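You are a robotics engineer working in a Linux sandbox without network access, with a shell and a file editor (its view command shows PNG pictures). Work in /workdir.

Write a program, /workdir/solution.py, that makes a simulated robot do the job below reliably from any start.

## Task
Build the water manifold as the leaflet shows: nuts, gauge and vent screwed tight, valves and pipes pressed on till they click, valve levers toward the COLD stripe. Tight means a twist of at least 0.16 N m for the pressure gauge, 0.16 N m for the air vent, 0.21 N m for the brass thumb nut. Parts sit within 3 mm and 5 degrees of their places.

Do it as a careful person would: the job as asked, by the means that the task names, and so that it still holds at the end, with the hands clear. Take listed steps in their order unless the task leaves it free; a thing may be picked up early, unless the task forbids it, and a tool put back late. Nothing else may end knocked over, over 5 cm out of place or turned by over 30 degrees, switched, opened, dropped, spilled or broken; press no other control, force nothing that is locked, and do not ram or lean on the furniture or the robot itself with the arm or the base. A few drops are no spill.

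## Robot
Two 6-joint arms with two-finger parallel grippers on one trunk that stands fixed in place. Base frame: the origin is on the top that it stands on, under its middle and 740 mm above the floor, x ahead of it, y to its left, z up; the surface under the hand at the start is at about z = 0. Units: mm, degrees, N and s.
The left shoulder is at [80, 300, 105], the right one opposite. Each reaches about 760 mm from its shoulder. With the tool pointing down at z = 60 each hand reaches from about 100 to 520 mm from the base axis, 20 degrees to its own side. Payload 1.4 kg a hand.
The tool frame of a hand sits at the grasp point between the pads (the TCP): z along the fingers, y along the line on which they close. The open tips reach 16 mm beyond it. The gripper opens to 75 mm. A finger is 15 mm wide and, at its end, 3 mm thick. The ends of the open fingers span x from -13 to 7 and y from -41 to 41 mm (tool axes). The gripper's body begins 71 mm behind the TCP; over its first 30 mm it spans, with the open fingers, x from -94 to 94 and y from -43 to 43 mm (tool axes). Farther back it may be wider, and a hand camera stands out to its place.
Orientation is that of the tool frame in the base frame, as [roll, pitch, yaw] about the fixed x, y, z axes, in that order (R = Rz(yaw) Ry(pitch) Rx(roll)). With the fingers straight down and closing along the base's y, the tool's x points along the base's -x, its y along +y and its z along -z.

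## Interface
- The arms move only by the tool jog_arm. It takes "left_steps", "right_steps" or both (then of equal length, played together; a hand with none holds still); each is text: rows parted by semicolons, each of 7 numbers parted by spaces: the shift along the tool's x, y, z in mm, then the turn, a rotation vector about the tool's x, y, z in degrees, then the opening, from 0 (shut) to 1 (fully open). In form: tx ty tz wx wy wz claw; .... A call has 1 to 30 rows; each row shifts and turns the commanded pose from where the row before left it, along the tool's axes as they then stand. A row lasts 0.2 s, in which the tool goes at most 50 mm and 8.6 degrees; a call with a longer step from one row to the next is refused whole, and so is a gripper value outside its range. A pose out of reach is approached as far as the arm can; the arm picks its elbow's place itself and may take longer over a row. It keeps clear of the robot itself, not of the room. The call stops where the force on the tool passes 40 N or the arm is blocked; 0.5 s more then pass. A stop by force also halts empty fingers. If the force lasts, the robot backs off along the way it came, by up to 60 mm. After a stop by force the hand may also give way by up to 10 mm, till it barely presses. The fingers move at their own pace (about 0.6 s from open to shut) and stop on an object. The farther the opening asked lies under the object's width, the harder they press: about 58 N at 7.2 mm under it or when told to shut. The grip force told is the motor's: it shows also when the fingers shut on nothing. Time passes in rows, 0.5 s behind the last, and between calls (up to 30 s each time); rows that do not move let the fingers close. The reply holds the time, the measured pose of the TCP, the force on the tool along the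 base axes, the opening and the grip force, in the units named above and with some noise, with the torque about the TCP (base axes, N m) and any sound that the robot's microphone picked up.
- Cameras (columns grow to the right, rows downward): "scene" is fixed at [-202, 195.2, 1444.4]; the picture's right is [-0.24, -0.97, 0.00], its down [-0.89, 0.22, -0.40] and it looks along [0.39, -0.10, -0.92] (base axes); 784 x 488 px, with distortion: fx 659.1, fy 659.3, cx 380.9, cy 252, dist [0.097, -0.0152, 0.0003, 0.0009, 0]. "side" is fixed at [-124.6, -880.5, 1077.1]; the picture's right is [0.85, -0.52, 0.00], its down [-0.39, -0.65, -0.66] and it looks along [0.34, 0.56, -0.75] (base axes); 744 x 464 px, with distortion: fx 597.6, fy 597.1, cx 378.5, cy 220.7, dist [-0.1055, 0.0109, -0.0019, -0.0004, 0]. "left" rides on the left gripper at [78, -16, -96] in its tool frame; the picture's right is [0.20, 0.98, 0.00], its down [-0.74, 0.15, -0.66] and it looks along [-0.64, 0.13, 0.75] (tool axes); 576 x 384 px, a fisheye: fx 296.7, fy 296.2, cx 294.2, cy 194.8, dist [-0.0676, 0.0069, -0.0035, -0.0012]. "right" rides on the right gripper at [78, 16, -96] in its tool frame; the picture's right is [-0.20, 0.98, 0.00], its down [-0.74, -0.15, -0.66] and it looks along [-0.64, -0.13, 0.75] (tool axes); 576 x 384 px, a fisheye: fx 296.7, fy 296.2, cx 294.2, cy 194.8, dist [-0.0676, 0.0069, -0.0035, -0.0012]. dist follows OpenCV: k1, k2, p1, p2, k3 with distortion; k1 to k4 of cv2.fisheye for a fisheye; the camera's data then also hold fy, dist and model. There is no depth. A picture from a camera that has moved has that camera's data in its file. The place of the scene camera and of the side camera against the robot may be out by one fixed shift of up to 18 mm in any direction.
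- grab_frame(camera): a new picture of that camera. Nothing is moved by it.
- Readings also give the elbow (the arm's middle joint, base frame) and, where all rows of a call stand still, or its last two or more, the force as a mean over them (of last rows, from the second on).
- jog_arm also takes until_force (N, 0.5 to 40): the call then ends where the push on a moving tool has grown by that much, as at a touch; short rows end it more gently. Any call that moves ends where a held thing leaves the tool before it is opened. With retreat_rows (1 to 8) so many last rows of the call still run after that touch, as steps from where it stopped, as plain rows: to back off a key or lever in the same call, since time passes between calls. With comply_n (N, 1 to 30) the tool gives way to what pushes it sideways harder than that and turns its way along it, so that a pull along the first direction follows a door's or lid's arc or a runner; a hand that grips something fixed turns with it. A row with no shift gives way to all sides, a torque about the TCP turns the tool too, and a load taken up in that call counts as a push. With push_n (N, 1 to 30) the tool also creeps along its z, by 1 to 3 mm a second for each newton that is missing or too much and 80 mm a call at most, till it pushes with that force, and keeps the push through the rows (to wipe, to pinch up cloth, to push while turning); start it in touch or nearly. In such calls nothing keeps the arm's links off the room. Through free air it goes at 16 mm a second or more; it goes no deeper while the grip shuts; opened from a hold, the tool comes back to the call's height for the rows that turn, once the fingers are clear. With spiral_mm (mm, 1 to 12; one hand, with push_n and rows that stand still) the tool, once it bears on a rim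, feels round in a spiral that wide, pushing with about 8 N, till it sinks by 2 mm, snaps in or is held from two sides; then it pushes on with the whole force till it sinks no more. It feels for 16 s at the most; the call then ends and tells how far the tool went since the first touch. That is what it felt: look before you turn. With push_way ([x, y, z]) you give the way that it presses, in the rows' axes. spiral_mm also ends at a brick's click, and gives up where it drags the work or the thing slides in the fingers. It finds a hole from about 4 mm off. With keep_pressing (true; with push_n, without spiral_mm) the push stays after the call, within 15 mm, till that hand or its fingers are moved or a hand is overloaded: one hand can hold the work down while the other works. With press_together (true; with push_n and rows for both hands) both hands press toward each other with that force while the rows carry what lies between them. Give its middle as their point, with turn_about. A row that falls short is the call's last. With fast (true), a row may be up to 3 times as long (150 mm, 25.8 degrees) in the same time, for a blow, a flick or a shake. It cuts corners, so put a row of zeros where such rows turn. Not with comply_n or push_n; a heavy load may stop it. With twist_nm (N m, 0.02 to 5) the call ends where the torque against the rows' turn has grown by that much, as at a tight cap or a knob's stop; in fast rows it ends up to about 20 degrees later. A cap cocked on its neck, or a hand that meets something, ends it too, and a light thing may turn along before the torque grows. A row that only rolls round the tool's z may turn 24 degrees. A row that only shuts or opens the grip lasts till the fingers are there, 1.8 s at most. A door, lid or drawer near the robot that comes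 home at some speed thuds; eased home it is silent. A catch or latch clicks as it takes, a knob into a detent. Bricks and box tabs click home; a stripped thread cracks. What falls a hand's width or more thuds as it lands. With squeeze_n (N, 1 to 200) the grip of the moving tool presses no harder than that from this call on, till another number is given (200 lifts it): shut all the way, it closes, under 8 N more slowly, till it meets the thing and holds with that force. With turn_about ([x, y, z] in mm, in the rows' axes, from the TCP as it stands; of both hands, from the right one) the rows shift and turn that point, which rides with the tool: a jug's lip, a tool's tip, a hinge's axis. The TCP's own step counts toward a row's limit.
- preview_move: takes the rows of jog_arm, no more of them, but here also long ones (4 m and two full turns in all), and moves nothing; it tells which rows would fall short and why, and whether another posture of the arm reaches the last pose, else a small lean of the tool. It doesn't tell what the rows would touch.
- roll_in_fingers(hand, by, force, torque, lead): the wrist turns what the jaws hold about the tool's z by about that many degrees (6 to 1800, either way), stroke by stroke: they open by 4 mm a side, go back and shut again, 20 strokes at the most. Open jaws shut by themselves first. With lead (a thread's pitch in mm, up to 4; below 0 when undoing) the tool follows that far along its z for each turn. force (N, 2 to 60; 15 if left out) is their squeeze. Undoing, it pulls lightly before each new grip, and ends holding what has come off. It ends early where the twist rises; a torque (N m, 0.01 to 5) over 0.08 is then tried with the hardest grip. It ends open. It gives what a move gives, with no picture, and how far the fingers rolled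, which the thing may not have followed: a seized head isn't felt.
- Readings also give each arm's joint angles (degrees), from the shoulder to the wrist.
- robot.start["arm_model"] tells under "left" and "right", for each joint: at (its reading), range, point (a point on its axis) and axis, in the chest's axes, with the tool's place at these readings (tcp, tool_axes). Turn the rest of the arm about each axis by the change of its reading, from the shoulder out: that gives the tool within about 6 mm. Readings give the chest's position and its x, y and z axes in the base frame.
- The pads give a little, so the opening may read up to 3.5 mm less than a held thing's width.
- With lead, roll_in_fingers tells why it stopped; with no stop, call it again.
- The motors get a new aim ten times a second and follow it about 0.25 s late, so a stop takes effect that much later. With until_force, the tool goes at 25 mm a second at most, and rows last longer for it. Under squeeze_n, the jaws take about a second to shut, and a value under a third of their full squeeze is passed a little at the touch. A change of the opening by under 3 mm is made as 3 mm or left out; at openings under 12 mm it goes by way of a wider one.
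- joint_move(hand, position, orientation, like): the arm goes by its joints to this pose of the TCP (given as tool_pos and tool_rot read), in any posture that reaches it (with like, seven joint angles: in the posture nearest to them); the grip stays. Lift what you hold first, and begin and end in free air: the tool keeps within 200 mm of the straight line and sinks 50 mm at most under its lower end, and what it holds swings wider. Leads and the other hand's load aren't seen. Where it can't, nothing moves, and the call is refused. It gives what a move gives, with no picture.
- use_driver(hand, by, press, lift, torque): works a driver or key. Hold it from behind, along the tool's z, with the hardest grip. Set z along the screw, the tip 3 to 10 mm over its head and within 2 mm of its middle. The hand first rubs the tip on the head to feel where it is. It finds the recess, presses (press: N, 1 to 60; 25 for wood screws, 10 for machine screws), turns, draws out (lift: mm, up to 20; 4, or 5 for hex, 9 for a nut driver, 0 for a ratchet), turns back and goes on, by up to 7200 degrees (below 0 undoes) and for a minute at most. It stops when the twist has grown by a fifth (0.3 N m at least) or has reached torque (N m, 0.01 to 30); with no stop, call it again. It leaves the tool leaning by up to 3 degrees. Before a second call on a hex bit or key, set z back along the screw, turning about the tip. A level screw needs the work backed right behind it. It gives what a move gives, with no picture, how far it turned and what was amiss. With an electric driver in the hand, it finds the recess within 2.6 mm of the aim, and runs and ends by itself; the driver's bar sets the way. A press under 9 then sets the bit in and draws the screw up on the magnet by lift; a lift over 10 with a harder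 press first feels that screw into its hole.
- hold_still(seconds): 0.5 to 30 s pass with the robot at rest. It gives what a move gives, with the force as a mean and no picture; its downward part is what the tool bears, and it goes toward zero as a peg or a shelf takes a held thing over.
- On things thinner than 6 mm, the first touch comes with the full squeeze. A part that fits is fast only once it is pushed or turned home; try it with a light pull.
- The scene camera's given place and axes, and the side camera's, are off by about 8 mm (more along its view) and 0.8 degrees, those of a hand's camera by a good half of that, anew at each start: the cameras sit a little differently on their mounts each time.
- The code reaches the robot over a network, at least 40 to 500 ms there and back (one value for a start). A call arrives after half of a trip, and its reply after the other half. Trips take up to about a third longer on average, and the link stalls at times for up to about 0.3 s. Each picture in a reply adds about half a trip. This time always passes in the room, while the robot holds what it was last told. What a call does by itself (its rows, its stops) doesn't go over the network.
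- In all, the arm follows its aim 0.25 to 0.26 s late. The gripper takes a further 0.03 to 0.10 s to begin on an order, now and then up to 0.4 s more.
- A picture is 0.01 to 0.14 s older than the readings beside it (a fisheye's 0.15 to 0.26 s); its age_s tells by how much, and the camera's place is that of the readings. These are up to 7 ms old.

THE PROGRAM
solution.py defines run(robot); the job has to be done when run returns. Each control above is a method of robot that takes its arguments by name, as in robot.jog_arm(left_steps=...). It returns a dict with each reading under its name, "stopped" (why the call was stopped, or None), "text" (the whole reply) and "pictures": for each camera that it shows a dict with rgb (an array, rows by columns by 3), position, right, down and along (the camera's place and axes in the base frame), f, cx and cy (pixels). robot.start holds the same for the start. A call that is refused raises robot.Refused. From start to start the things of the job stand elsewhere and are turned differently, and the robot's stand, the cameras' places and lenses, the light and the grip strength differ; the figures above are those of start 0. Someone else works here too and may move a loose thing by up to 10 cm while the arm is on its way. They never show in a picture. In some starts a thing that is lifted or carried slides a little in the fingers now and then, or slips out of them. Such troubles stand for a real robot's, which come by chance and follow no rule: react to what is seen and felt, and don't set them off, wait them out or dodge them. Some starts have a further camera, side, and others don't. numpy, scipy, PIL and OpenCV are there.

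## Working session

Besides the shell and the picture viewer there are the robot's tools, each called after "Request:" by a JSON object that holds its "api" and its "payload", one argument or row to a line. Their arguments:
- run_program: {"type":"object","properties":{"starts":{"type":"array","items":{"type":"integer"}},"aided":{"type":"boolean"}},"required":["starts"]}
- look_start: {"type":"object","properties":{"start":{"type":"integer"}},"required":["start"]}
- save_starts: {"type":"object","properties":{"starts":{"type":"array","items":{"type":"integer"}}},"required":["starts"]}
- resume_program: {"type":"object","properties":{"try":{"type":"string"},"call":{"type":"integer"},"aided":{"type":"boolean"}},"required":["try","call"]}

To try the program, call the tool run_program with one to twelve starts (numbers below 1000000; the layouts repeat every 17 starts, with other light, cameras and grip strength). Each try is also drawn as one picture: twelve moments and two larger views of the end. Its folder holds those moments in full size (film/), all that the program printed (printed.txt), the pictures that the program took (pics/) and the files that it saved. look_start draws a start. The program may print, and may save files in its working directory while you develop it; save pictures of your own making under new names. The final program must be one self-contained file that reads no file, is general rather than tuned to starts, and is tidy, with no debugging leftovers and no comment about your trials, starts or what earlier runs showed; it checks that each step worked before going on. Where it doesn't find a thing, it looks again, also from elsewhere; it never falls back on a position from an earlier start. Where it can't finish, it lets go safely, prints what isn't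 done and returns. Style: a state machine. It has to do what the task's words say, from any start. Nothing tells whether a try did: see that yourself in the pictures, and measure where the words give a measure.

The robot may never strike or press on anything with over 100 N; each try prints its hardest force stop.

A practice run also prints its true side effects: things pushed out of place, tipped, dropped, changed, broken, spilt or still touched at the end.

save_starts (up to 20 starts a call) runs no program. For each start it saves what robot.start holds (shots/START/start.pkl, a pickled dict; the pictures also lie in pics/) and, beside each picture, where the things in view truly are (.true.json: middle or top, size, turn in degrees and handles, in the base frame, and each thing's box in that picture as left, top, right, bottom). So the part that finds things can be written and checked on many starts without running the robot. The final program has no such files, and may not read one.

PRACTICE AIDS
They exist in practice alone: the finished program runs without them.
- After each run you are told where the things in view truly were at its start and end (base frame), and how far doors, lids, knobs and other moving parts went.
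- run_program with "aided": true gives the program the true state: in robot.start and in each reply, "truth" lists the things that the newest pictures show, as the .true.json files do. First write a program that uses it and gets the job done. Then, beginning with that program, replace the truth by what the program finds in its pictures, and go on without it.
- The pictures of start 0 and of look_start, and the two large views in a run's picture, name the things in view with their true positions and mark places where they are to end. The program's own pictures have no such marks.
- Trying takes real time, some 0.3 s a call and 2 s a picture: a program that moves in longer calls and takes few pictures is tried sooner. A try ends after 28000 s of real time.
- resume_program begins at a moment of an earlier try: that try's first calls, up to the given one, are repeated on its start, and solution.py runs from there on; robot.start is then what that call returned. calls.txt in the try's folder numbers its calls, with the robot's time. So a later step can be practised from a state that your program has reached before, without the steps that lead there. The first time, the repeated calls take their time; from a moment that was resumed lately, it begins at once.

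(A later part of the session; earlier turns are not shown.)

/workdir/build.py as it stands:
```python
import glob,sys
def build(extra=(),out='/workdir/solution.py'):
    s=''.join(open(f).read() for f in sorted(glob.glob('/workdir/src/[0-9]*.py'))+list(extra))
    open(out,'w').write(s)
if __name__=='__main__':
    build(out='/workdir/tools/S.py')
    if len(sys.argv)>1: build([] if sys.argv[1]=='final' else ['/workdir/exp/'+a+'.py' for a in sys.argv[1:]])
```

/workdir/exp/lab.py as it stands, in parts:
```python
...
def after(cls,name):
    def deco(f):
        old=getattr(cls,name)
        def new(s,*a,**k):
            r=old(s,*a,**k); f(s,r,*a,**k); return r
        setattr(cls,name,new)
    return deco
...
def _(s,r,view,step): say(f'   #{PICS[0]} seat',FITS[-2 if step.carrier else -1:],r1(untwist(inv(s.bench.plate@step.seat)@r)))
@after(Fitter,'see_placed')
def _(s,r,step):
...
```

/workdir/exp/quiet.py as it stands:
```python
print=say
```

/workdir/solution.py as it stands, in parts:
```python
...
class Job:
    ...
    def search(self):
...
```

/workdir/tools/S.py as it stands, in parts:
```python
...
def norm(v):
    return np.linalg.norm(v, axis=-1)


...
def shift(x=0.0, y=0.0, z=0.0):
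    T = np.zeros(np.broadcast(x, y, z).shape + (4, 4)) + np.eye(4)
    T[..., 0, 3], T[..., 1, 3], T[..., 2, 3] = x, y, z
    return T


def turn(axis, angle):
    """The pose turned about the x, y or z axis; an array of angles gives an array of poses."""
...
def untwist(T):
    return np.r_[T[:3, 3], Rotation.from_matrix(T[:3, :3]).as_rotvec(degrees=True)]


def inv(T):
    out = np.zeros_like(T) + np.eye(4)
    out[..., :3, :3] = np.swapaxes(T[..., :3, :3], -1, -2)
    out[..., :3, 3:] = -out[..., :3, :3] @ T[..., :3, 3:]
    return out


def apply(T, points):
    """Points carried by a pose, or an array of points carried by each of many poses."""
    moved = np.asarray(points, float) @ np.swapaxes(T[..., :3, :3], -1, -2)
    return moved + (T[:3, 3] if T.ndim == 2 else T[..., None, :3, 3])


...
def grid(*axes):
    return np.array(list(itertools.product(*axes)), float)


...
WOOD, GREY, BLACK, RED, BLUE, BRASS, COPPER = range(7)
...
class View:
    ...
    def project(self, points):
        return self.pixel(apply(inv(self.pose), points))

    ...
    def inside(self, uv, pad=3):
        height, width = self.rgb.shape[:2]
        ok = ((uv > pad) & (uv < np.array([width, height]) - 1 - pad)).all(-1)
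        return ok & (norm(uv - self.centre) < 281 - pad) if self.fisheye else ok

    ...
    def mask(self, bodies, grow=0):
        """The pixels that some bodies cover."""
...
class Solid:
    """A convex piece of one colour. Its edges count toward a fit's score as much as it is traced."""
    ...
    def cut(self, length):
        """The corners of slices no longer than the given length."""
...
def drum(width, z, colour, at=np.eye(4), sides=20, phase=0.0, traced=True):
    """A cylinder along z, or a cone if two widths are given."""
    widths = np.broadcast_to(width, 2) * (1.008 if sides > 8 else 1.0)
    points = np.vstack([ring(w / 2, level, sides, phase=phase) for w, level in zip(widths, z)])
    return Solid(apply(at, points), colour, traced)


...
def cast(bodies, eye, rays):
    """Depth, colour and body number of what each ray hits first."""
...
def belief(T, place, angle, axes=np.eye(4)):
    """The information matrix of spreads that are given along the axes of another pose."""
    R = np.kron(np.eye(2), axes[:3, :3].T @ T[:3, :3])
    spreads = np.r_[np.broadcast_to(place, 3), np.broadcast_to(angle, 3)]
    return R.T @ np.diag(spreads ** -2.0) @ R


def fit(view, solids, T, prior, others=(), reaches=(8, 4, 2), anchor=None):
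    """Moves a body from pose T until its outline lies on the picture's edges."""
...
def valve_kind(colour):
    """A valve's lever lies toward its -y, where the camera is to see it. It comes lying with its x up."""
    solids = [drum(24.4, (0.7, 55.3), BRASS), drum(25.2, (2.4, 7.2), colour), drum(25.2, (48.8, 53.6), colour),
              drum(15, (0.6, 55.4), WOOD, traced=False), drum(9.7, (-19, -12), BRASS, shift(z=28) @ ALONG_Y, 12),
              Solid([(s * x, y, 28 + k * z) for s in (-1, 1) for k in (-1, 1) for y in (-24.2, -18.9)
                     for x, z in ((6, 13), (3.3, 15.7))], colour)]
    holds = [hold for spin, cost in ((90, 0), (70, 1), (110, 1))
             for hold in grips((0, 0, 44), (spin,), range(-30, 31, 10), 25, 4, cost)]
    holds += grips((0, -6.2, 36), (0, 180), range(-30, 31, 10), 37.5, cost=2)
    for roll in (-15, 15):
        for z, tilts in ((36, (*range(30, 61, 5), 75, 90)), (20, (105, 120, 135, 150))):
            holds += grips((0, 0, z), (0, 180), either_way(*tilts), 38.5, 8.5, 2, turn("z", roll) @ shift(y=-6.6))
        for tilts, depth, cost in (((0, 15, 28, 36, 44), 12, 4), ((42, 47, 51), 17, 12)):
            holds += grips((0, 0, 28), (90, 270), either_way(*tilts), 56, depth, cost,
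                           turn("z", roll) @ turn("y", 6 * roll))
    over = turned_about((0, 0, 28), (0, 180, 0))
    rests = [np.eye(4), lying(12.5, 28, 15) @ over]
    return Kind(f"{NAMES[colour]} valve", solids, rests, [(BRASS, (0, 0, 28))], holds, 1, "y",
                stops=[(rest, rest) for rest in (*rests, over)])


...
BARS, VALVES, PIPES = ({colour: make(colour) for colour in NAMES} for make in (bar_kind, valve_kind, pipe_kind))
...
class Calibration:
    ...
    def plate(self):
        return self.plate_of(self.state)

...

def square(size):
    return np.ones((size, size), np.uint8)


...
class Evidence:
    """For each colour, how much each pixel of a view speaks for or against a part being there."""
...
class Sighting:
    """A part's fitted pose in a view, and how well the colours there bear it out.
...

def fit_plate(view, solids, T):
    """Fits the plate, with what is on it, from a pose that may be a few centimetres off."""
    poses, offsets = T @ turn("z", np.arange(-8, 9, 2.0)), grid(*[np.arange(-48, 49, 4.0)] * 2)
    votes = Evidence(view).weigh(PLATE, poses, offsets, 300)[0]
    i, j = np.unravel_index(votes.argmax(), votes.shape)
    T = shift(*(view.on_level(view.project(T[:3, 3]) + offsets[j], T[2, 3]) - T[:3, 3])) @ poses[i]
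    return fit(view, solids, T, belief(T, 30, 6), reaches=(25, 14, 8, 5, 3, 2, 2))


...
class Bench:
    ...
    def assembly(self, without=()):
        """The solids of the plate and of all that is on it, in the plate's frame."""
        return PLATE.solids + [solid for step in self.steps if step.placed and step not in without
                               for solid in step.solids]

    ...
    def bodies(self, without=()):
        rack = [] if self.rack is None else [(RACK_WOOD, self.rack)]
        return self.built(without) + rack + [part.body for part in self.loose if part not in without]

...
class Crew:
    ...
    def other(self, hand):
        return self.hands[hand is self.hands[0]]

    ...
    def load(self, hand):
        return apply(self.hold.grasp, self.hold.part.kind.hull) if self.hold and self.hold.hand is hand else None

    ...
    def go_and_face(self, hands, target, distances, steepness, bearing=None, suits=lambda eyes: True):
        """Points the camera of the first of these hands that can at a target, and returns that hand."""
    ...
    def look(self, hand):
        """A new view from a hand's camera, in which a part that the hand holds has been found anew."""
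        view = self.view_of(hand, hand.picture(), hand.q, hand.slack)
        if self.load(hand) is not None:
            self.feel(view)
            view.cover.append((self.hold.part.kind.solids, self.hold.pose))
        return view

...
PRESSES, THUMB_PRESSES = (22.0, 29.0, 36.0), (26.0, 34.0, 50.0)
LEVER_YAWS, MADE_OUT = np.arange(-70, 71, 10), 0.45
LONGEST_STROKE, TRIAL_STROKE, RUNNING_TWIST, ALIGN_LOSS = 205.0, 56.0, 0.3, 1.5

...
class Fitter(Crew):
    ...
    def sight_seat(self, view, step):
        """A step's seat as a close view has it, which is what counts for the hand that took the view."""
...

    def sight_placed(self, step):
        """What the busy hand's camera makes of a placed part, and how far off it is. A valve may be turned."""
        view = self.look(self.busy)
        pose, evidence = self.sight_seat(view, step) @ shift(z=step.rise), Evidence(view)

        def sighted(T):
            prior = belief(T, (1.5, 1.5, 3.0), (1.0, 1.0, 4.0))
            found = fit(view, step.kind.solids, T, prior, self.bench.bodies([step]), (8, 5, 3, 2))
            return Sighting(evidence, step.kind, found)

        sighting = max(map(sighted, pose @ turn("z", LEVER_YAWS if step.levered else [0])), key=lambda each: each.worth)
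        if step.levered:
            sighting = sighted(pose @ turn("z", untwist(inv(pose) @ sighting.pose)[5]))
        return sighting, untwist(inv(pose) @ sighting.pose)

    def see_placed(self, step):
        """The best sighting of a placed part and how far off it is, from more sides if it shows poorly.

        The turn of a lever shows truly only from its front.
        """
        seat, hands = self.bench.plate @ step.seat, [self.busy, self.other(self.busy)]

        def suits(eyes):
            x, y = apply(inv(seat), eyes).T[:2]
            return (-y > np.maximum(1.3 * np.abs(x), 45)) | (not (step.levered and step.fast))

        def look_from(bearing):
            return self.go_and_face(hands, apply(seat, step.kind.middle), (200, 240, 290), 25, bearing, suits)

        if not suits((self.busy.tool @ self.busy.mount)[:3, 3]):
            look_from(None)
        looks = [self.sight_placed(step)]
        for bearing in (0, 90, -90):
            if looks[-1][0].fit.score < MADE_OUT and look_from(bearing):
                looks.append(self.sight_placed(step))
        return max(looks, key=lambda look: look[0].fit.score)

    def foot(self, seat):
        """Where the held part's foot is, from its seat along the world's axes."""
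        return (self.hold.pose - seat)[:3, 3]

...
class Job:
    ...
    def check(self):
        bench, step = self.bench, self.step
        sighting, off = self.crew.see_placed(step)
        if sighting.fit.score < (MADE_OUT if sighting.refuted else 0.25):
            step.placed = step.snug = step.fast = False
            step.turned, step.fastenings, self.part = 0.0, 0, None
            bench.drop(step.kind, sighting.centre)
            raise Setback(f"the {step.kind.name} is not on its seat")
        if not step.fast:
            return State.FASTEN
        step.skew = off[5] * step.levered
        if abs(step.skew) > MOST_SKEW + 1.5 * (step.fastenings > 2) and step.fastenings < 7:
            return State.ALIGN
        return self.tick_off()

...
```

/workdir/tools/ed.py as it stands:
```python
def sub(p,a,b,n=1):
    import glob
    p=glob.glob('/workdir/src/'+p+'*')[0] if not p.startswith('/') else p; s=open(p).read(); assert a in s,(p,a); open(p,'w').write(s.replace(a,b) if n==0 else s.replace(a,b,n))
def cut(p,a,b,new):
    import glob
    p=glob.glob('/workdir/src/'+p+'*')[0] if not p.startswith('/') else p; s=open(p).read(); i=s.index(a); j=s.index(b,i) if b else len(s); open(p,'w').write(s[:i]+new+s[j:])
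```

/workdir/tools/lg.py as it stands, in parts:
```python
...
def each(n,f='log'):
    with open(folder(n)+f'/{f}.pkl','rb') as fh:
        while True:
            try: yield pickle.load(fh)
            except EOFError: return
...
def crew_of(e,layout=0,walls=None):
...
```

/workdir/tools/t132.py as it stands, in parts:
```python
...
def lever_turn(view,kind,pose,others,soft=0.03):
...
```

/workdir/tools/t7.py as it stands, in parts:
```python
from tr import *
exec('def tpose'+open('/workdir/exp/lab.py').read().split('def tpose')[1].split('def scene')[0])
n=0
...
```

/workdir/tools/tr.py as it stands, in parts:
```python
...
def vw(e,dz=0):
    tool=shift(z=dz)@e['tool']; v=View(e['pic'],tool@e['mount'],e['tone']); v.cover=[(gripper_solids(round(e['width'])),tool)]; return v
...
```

```bash
cd /workdir; cp tools/S.py tools/S_old.py; cat > /tmp/e2.py <<'E'
import sys; sys.path.insert(0,'/workdir/tools')
from ed import *
sub('04','''              Solid([(s * x, y, 28 + k * z) for s in (-1, 1) for k in (-1, 1) for y in (-24.2, -18.9)
                     for x, z in ((6, 13), (3.3, 15.7))], colour)]''','''              Solid([(0, -21.8, 28) + corner * (x - bevel, 1.3 + bevel, z - bevel) for corner in grid(*[(-1, 1)] * 3)
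                     for bevel in (0, 1.5) for x, z in ((6.7, 15.5), (5.2, 17))], colour)]''')
sub('07','''def fit_plate(view, solids, T):''','''def lever_turn(view, kind, T, others):
    """How far a valve's lever is turned from a pose: where it covers the most of its colour and the least else."""
    *body, _, lever = kind.solids
    pixels = np.argwhere(view.mask([(LEVER_SWEEP, T)]))
    rays, chances = view.rays(pixels[:, ::-1]), view.chances[tuple(pixels.T)] / 255
    depth, behind, _ = cast([(body, T), *view.cover, *others], view.eye, rays)
    blend = 0.5 * chances[:, COPPER] * (lever.colour == RED) * (behind == BRASS)
    votes = (chances[:, lever.colour] + blend - 0.5) * (behind != lever.colour)
    covered = np.array([votes[cast([([lever], turned)], view.eye, rays)[0] < depth].sum()
                        for turned in T @ turn("z", LEVER_YAWS)])
    return np.average(LEVER_YAWS, weights=np.exp((covered - covered.max()) / (0.03 * abs(covered.max()) + 1)))


def fit_plate(view, solids, T):''')
sub('07','''

def square(size):''','''LEVER_YAWS, LEVER_SWEEP = np.arange(-80.0, 81), [drum(58, (9, 47), WOOD, sides=8)]


def square(size):''')
sub('11','''LEVER_YAWS, MADE_OUT = np.arange(-70, 71, 10), 0.45
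''','''MADE_OUT = 0.45
''')
cut('11','    def sight_placed(self, step):','    def foot(self, seat):','''    def sight_placed(self, step):
        """What the busy hand's camera makes of a placed part, and how far its lever is turned if it has one."""
        view, kind = self.look(self.busy), step.kind
        pose, evidence = self.sight_seat(view, step) @ shift(z=step.rise), Evidence(view)
        fits = [fit(view, kind.solids, T, belief(T, (1.5, 1.5, 3.0), (1.0, 1.0, 4.0)), self.bench.bodies([step]),
                    (8, 5, 3, 2)) for T in pose @ turn("z", LEVER_YAWS[::10] if step.levered else [0])]
        sighting = max((Sighting(evidence, kind, found) for found in fits), key=lambda each: each.worth)
        if not step.levered:
            return sighting, 0.0
        straight = sighting.pose @ turn("z", -untwist(inv(pose) @ sighting.pose)[5])
        return sighting, lever_turn(view, kind, straight, [(self.bench.assembly([step]), straight @ inv(step.seat))])

    def see_placed(self, step):
        """The best sighting of a placed part and the turn of its lever, from more sides if it shows poorly.

        That turn shows best from the lever's front.
        """
        seat, hands = self.bench.plate @ step.seat, [self.busy, self.other(self.busy)]

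        def suits(eyes):
            x, y = apply(inv(seat), eyes).T[:2]
            return (-y > np.maximum(1.3 * np.abs(x), 45)) | (not (step.levered and step.fast))

        def look_from(bearing):
            return self.go_and_face(hands, apply(seat, step.kind.middle), (200, 170, 250), 25, bearing, suits)

        if not suits((self.busy.tool @ self.busy.mount)[:3, 3]):
            look_from(None)
        looks = [self.sight_placed(step)]
        for bearing in (0, 90, -90):
            if looks[-1][0].fit.score < MADE_OUT and look_from(bearing):
                looks.append(self.sight_placed(step))
        return max(looks, key=lambda look: look[0].fit.score)

''')
sub('12','sighting, off = self.crew.see_placed(step)','sighting, step.skew = self.crew.see_placed(step)')
sub('12','''        step.skew = off[5] * step.levered
''','')
sub('/workdir/exp/lab.py',"""@after(Fitter,'see_placed')""","""@after(Fitter,'sight_placed')""")
E
python /tmp/e2.py && python build.py && cat > tools/t135.py <<'E'
from lg import *
import S_old as O, sys, collections
R=collections.defaultdict(list)
for d in sorted(glob.glob('/workdir/runs/'+sys.argv[1]+'*')):
    run=d.split('/')[-1]; c=0
    for e in each(run):
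        if not e['truth'] or not e['bodies'] or c>14: continue
        b=[x for x in e['bodies'] if 'valve' in x[0] and x[2]>.5]
        if not b or 'see_placed' in e['tag'] or 'enter' in e['tag'] or 'face_step' in e['tag']: continue
        v=vw(e); name,T,sc,cnt=max(b,key=lambda x:x[2]*x[3])
        if norm(T[:3,3]-v.eye)>260: continue
        c+=1; col=RED if 'red' in name else BLUE
        fs=[fit(v,K[col].solids,T,belief(T,(25,25,2.5),(3,3,15)),[],(8,5,3,2)) for K in (O.VALVES,VALVES)]
        R['held' if e['hold'] else 'loose'].append((fs[0].score,fs[1].score,*np.abs(untwist(inv(fs[0].pose)@fs[1].pose))))
for k,a in R.items():
    a=np.array(a); print(k,len(a),'mean',a.mean(0),'90%',np.percentile(a,90,0))
print(O.VALVES[RED].middle,VALVES[RED].middle,O.VALVES[RED].radius,VALVES[RED].radius,len(O.VALVES[RED].hull),len(VALVES[RED].hull))
E
cat > tools/t136.py <<'E'
from lg import *
import pickle,time
R=[]
for e in pickle.load(open('/workdir/dev/levers.pkl','rb'))+[e for e in pickle.load(open('/workdir/dev/levers2.pkl','rb')) if e['run'][-3:] in('365','366','367','344')]:
    if e.get('hold'): continue
    for k,tr in (e['tr'] or {e['step']:None}).items():
        if not e['steps'][k][0] or k>13 or e['steps'][k+6][0]: continue
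        C=crew_of(e); st=C.bench.steps[k]; seat=C.bench.plate@st.seat; v=vw(e); C.look=lambda h:v
        x,y,z=apply(inv(seat),v.eye)
        if not v.inside(v.project(apply(seat,st.kind.middle)),40): continue
        t=time.time()
        try: s,off=C.sight_placed(st)
        except Setback: continue
        if tr is None: print(e['run'][-3:],e['n'],k,np.round([x,y]),round(off,1),round(s.fit.score,2)); continue
        R.append((-y>max(1.3*abs(x),45),off-tr,s.fit.score,time.time()-t))
R=np.array(R,float)
for f in (1,0):
    a=R[(R[:,0]==f)&(R[:,2]>.45)]; print(f,len(a),'err sd',a[:,1].std().round(2),'mean',a[:,1].mean().round(2),'worst',np.sort(abs(a[:,1]))[-4:].round(1),'score',a[:,2].mean(),'s',a[:,3].mean())
E
cd tools; (timeout 500 python t135.py 020 > /tmp/oa 2>&1 & timeout 500 python t136.py > /tmp/ob 2>&1; wait); cat /tmp/oa /tmp/ob
```

```text
loose 89 mean [0.73 0.74 0.32 0.23 0.24 0.27 0.29 0.62] 90% [0.81 0.84 0.68 0.6  0.59 0.55 0.7  1.32]
held 91 mean [0.69 0.7  0.5  0.42 0.22 0.42 0.48 1.04] 90% [0.79 0.81 1.18 1.15 0.5  0.89 1.31 2.18]
[ 0.   -5.75 28.  ] [ 0.   -5.95 28.  ] 32.726005375541945 32.83672194114388 48 50
302 87 9 [ 44. -69.] -0.2 0.71
344 89 8 [ 19. -97.] -1.2 0.69
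344 115 9 [-17. -97.] -0.6 0.71
344 125 10 [-102.  -28.] 4.5 0.66
344 127 10 [ -21. -112.] -6.2 0.62
344 129 10 [ -22. -112.] -2.8 0.67
344 136 11 [-83. -24.] 0.2 0.76
344 146 12 [ 19. -99.] 0.1 0.7
344 153 13 [ 14. -98.] -1.9 0.75
365 116 8 [-80.  13.] -1.6 0.64
365 126 10 [104.  12.] -0.5 0.64
365 128 10 [ -53. -101.] 5.6 0.82
365 130 10 [-56. -99.] 0.5 0.74
365 140 9 [-84.  14.] -1.5 0.66
365 142 9 [-101.   13.] -7.0 0.8
365 144 9 [-98.  13.] 0.3 0.7
365 154 11 [-44. -69.] -1.0 0.74
365 164 13 [-20. -80.] 0.3 0.75
365 174 12 [-45. -68.] 0.1 0.67
366 106 10 [83. 12.] 2.8 0.66
366 116 9 [ 41. -73.] 1.3 0.67
366 126 8 [ 44. -70.] -0.1 0.59
366 136 13 [84. 14.] 0.8 0.63
366 138 13 [85. 10.] 6.6 0.75
366 148 12 [81. 10.] 0.3 0.61
366 155 11 [ 43. -71.] -1.1 0.58
367 118 10 [88.  5.] -0.6 0.66
367 128 9 [ 16. -84.] 0.2 0.72
367 138 8 [ 15. -83.] 0.2 0.71
367 145 13 [87. 10.] -0.8 0.69
367 147 13 [ 28. -38.] 5.6 0.55
367 149 13 [ 37. -57.] 2.9 0.58
367 160 12 [ 41. -73.] -0.1 0.66
367 168 11 [ 44. -71.] -0.3 0.59
1 53 err sd 0.56 mean -0.18 worst [1.1 1.2 1.2 1.2] score 0.6998938460958914 s 0.631872001683937
0 18 err sd 1.45 mean -0.25 worst [1.9 2.2 2.3 3.4] score 0.6934913178596389 s 0.6844303475485908
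```

```bash
cd /workdir; cat tools/all.sh; for r in "359 1720 1745" "362 1492 1545" "367 1446 1466" "371 1232 1250" "373 1256 1275" "373 1402 1420" "373 143 160"; do set -- $r; echo "== $1"; awk -F'[][]' -v a=$2 -v b=$3 '$2>=a && $2<=b' runs/023_start$1/say.txt | grep -v stock | cut -c1-200; done
```

```text
#!/bin/bash
# all.sh JOBS FLAG starts...   (runs the program as built with 'lab' only)
j=$1; f=$2; shift 2; cd /workdir/tools; mkdir -p ../off; cat ../src/[0-9]*.py ../exp/lab.py > ../off/prog.py
printf '%s\n' "$@" | xargs -P $j -I{} sh -c "PROG=/workdir/off/prog.py nice -n 19 timeout 3000 python world.py {} $f > ../off/{}.out 2>&1"
== 359
[1720] PICK 13:blue valve ([386.0, 275.6, 28.0], 0.45)
[1720]    route left grip 4  tilt 10 finish 2 onward 2
[1734]    ! ['pick', 'take', 'glide'] stopped in row 5 (left hand): the held thing left the tool; the commanded pose is now the measured one
[1734]   ## Setback the blue valve does not come up 
[1734] Setback in state PICK: the blue valve does not come up
[1734] RECOVER 13:blue valve 
[1743]    anchor False
[1743] SEARCH left lacking ['blue valve'] -> CHOOSE
== 362
[1504]    ! ['pick', 'take', 'glide'] stopped in row 4 (left hand): the held thing left the tool; the commanded pose is now the measured one
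[1504]   ## Setback the blue valve does not come up 
[1504] Setback in state PICK: the blue valve does not come up
[1504] RECOVER 11:blue valve 
[1514]    anchor False
[1514] SEARCH left lacking [] -> CHOOSE
[1514] PICK 11:blue valve ([288.6, -292.6, 11.0], 0.47)
[1514]    route left grip 123  tilt 50 finish 999 onward 21
[1530]    #121 took q0.68 [286.4, -292.5, 12.7] width 37.3 F [-0.6, 5.6, -2.6]
[1530] CARRY 11:blue valve 
[1530]    #122 feel 0.50 [0.3, -0.3, -1.9] [0.2, 0.5, 0.3]
[1530]    stop at [270.0, 40.0, 0.0]
[1532]    anchor False
[1532]   ## Setback the left arm did not get there: it is out of reach 
[1532] Setback in state CARRY: the left arm did not get there: it is out of reach
[1532] RECOVER 11:blue valve 
[1534] CARRY 11:blue valve 
[1534]    #123 feel 0.54 [0.1, -0.2, -0.8] [0.2, -0.6, -0.4]
[1534]    stop at [250.0, 100.0, 0.0]
[1538]    anchor False
[1538]   ## Setback the left arm did not get there: it is out of reach 
[1538] Setback in state CARRY: the left arm did not get there: it is out of reach
[1538] RECOVER 11:blue valve 
[1540] CARRY 11:blue valve 
[1540]    #124 feel 0.53 [-0.2, -0.1, -0.6] [0.1, -1.2, -0.2]
[1540]    stop at [290.0, -20.0, 0.0]
== 367
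[1449]    anchor False
[1456]    ! ['pick', 'take', 'glide'] stopped in row 5 (left hand): the held thing left the tool; the commanded pose is now the measured one
[1456]   ## Setback the red valve does not come up 
[1456] Setback in state PICK: the red valve does not come up
[1456] RECOVER 10:red valve 
== 371
[1242]    ! ['pick', 'take', 'glide'] stopped in row 5 (right hand): the held thing left the tool; the commanded pose is now the measured one
[1242]   ## Setback the red valve does not come up 
[1242] Setback in state PICK: the red valve does not come up
[1242] RECOVER 10:red valve 
[1250]    anchor False
[1250] SEARCH right lacking [] -> CHOOSE
[1250] PICK 10:red valve ([216.5, -318.9, 11.0], 0.56)
[1250]    route right grip 149  tilt 35 finish 999 onward 27
== 373
[1266]    ! ['pick', 'take', 'glide'] stopped in row 5 (left hand): the held thing left the tool; the commanded pose is now the measured one
[1266]   ## Setback the red valve does not come up 
[1266] Setback in state PICK: the red valve does not come up
[1266] RECOVER 10:red valve 
[1274]    anchor False
[1274] SEARCH left lacking [] -> CHOOSE
[1274] PICK 10:red valve ([451.0, 439.5, 28.0], 0.55)
[1274]    route left grip 11  tilt 10 finish 3 onward 3
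== 373
[1412]    ! ['pick', 'take', 'glide'] stopped in row 5 (right hand): the held thing left the tool; the commanded pose is now the measured one
[1412]   ## Setback the blue valve does not come up 
[1412] Setback in state PICK: the blue valve does not come up
[1412] RECOVER 12:blue valve 
== 373
[153]    ! ['pick', 'take', 'glide'] stopped in row 6 (left hand): the held thing left the tool; the commanded pose is now the measured one
[153]   ## Setback the red bar does not come up 
[153] Setback in state PICK: the red bar does not come up
[153] RECOVER 0:red bar 
[160]    anchor False
[160] SEARCH left lacking [] -> CHOOSE
[160] INSPECT 0:red bar ([397.0, 236.1, 27.6], 0.47)
```

```bash
cd /workdir; timeout 560 tools/all.sh 2 n 10 11 >/dev/null 2>&1; for n in 10 11; do tail -n 2 off/$n.out | cut -c1-400; grep -E "##|ALIGN" off/$n/say.txt | cut -c1-160; done
```

```text
The manifold is built.
RESULT 10 robot 1957s calls 680 real 250s bad []0 setbacks 1 hits 3 stops 15 torques [0.41, 0.41, 0.49, 0.45]
[830]   ## Setback the left arm does not reach 
The manifold is built.
RESULT 11 robot 1936s calls 700 real 238s bad []0 setbacks 0 hits 8 stops 15 torques [0.41, 0.41, 0.47, 0.45]
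```

```bash
cd /workdir; cp -r src old/src_024; python build.py final; wc -l solution.py; awk 'length>120' solution.py | wc -l; python -m pyflakes solution.py 2>&1 | head; python - <<'E'
import ast,re
s=open('solution.py').read(); t=ast.parse(s)
names=[n.name for n in ast.walk(t) if isinstance(n,(ast.FunctionDef,ast.ClassDef))]+[x.id for n in t.body if isinstance(n,ast.Assign) for y in n.targets for x in ast.walk(y) if isinstance(x,ast.Name)]
print('used once:',[n for n in set(names) if len(re.findall(r'\b'+n+r'\b',s))<2])
print([l for l in s.split('\n') if re.search(r'open\(|pickle|truth|debug|TODO|start \d|trial run|earlier run',l)])
E
head -40 solution.py; grep -n "^#\|  # " solution.py
```

```text
3192 solution.py
0
python3.13: No module named pyflakes
used once: ['fasten', 'inspect', 'recover', 'survey', 'check', 'calibrate', 'search', 'relocate']
[]
"""Builds the water manifold of the leaflet with two arms and their hand cameras.

Lengths are in mm and angles in degrees. A pose is a 4 x 4 matrix. World poses refer to the
table top; "read" poses are those that the robot reports and takes, which are a little off.
"""
import contextlib
import enum
import functools
import itertools
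import time
from dataclasses import dataclass, field

import cv2
import numpy as np
from scipy.spatial import ConvexHull
from scipy.spatial.transform import Rotation

cv2.setNumThreads(1)


# ---------------------------------------------------------------------------------- geometry

UP = np.array([0.0, 0.0, 1.0])


def norm(v):
    return np.linalg.norm(v, axis=-1)


def unit(v):
    v = np.asarray(v, float)
    return v / (norm(v)[..., None] + 1e-12)


def wrap(angle):
    return (angle + 180.0) % 360.0 - 180.0


def shift(x=0.0, y=0.0, z=0.0):
    T = np.zeros(np.broadcast(x, y, z).shape + (4, 4)) + np.eye(4)
21:# ---------------------------------------------------------------------------------- geometry
128:# -------------------------------------------------------------------------------- kinematics
253:# ------------------------------------------------------------------------------------ vision
600:# ------------------------------------------------------------------------------------- parts
841:# ------------------------------------------------------------------- obstacles and free paths
1023:# ------------------------------------------------------------------------------------- hands
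1343:# ------------------------------------------------------------------------------- recognition
1578:# --------------------------------------------------------------------- what is on the table
1954:# -------------------------------------------------------------------- choosing grips and stops
2275:# ------------------------------------------------------------------- moving, looking, gripping
2517:# ------------------------------------------------------------------------- making the joints
2812:# ------------------------------------------------------------------------- the state machine
```

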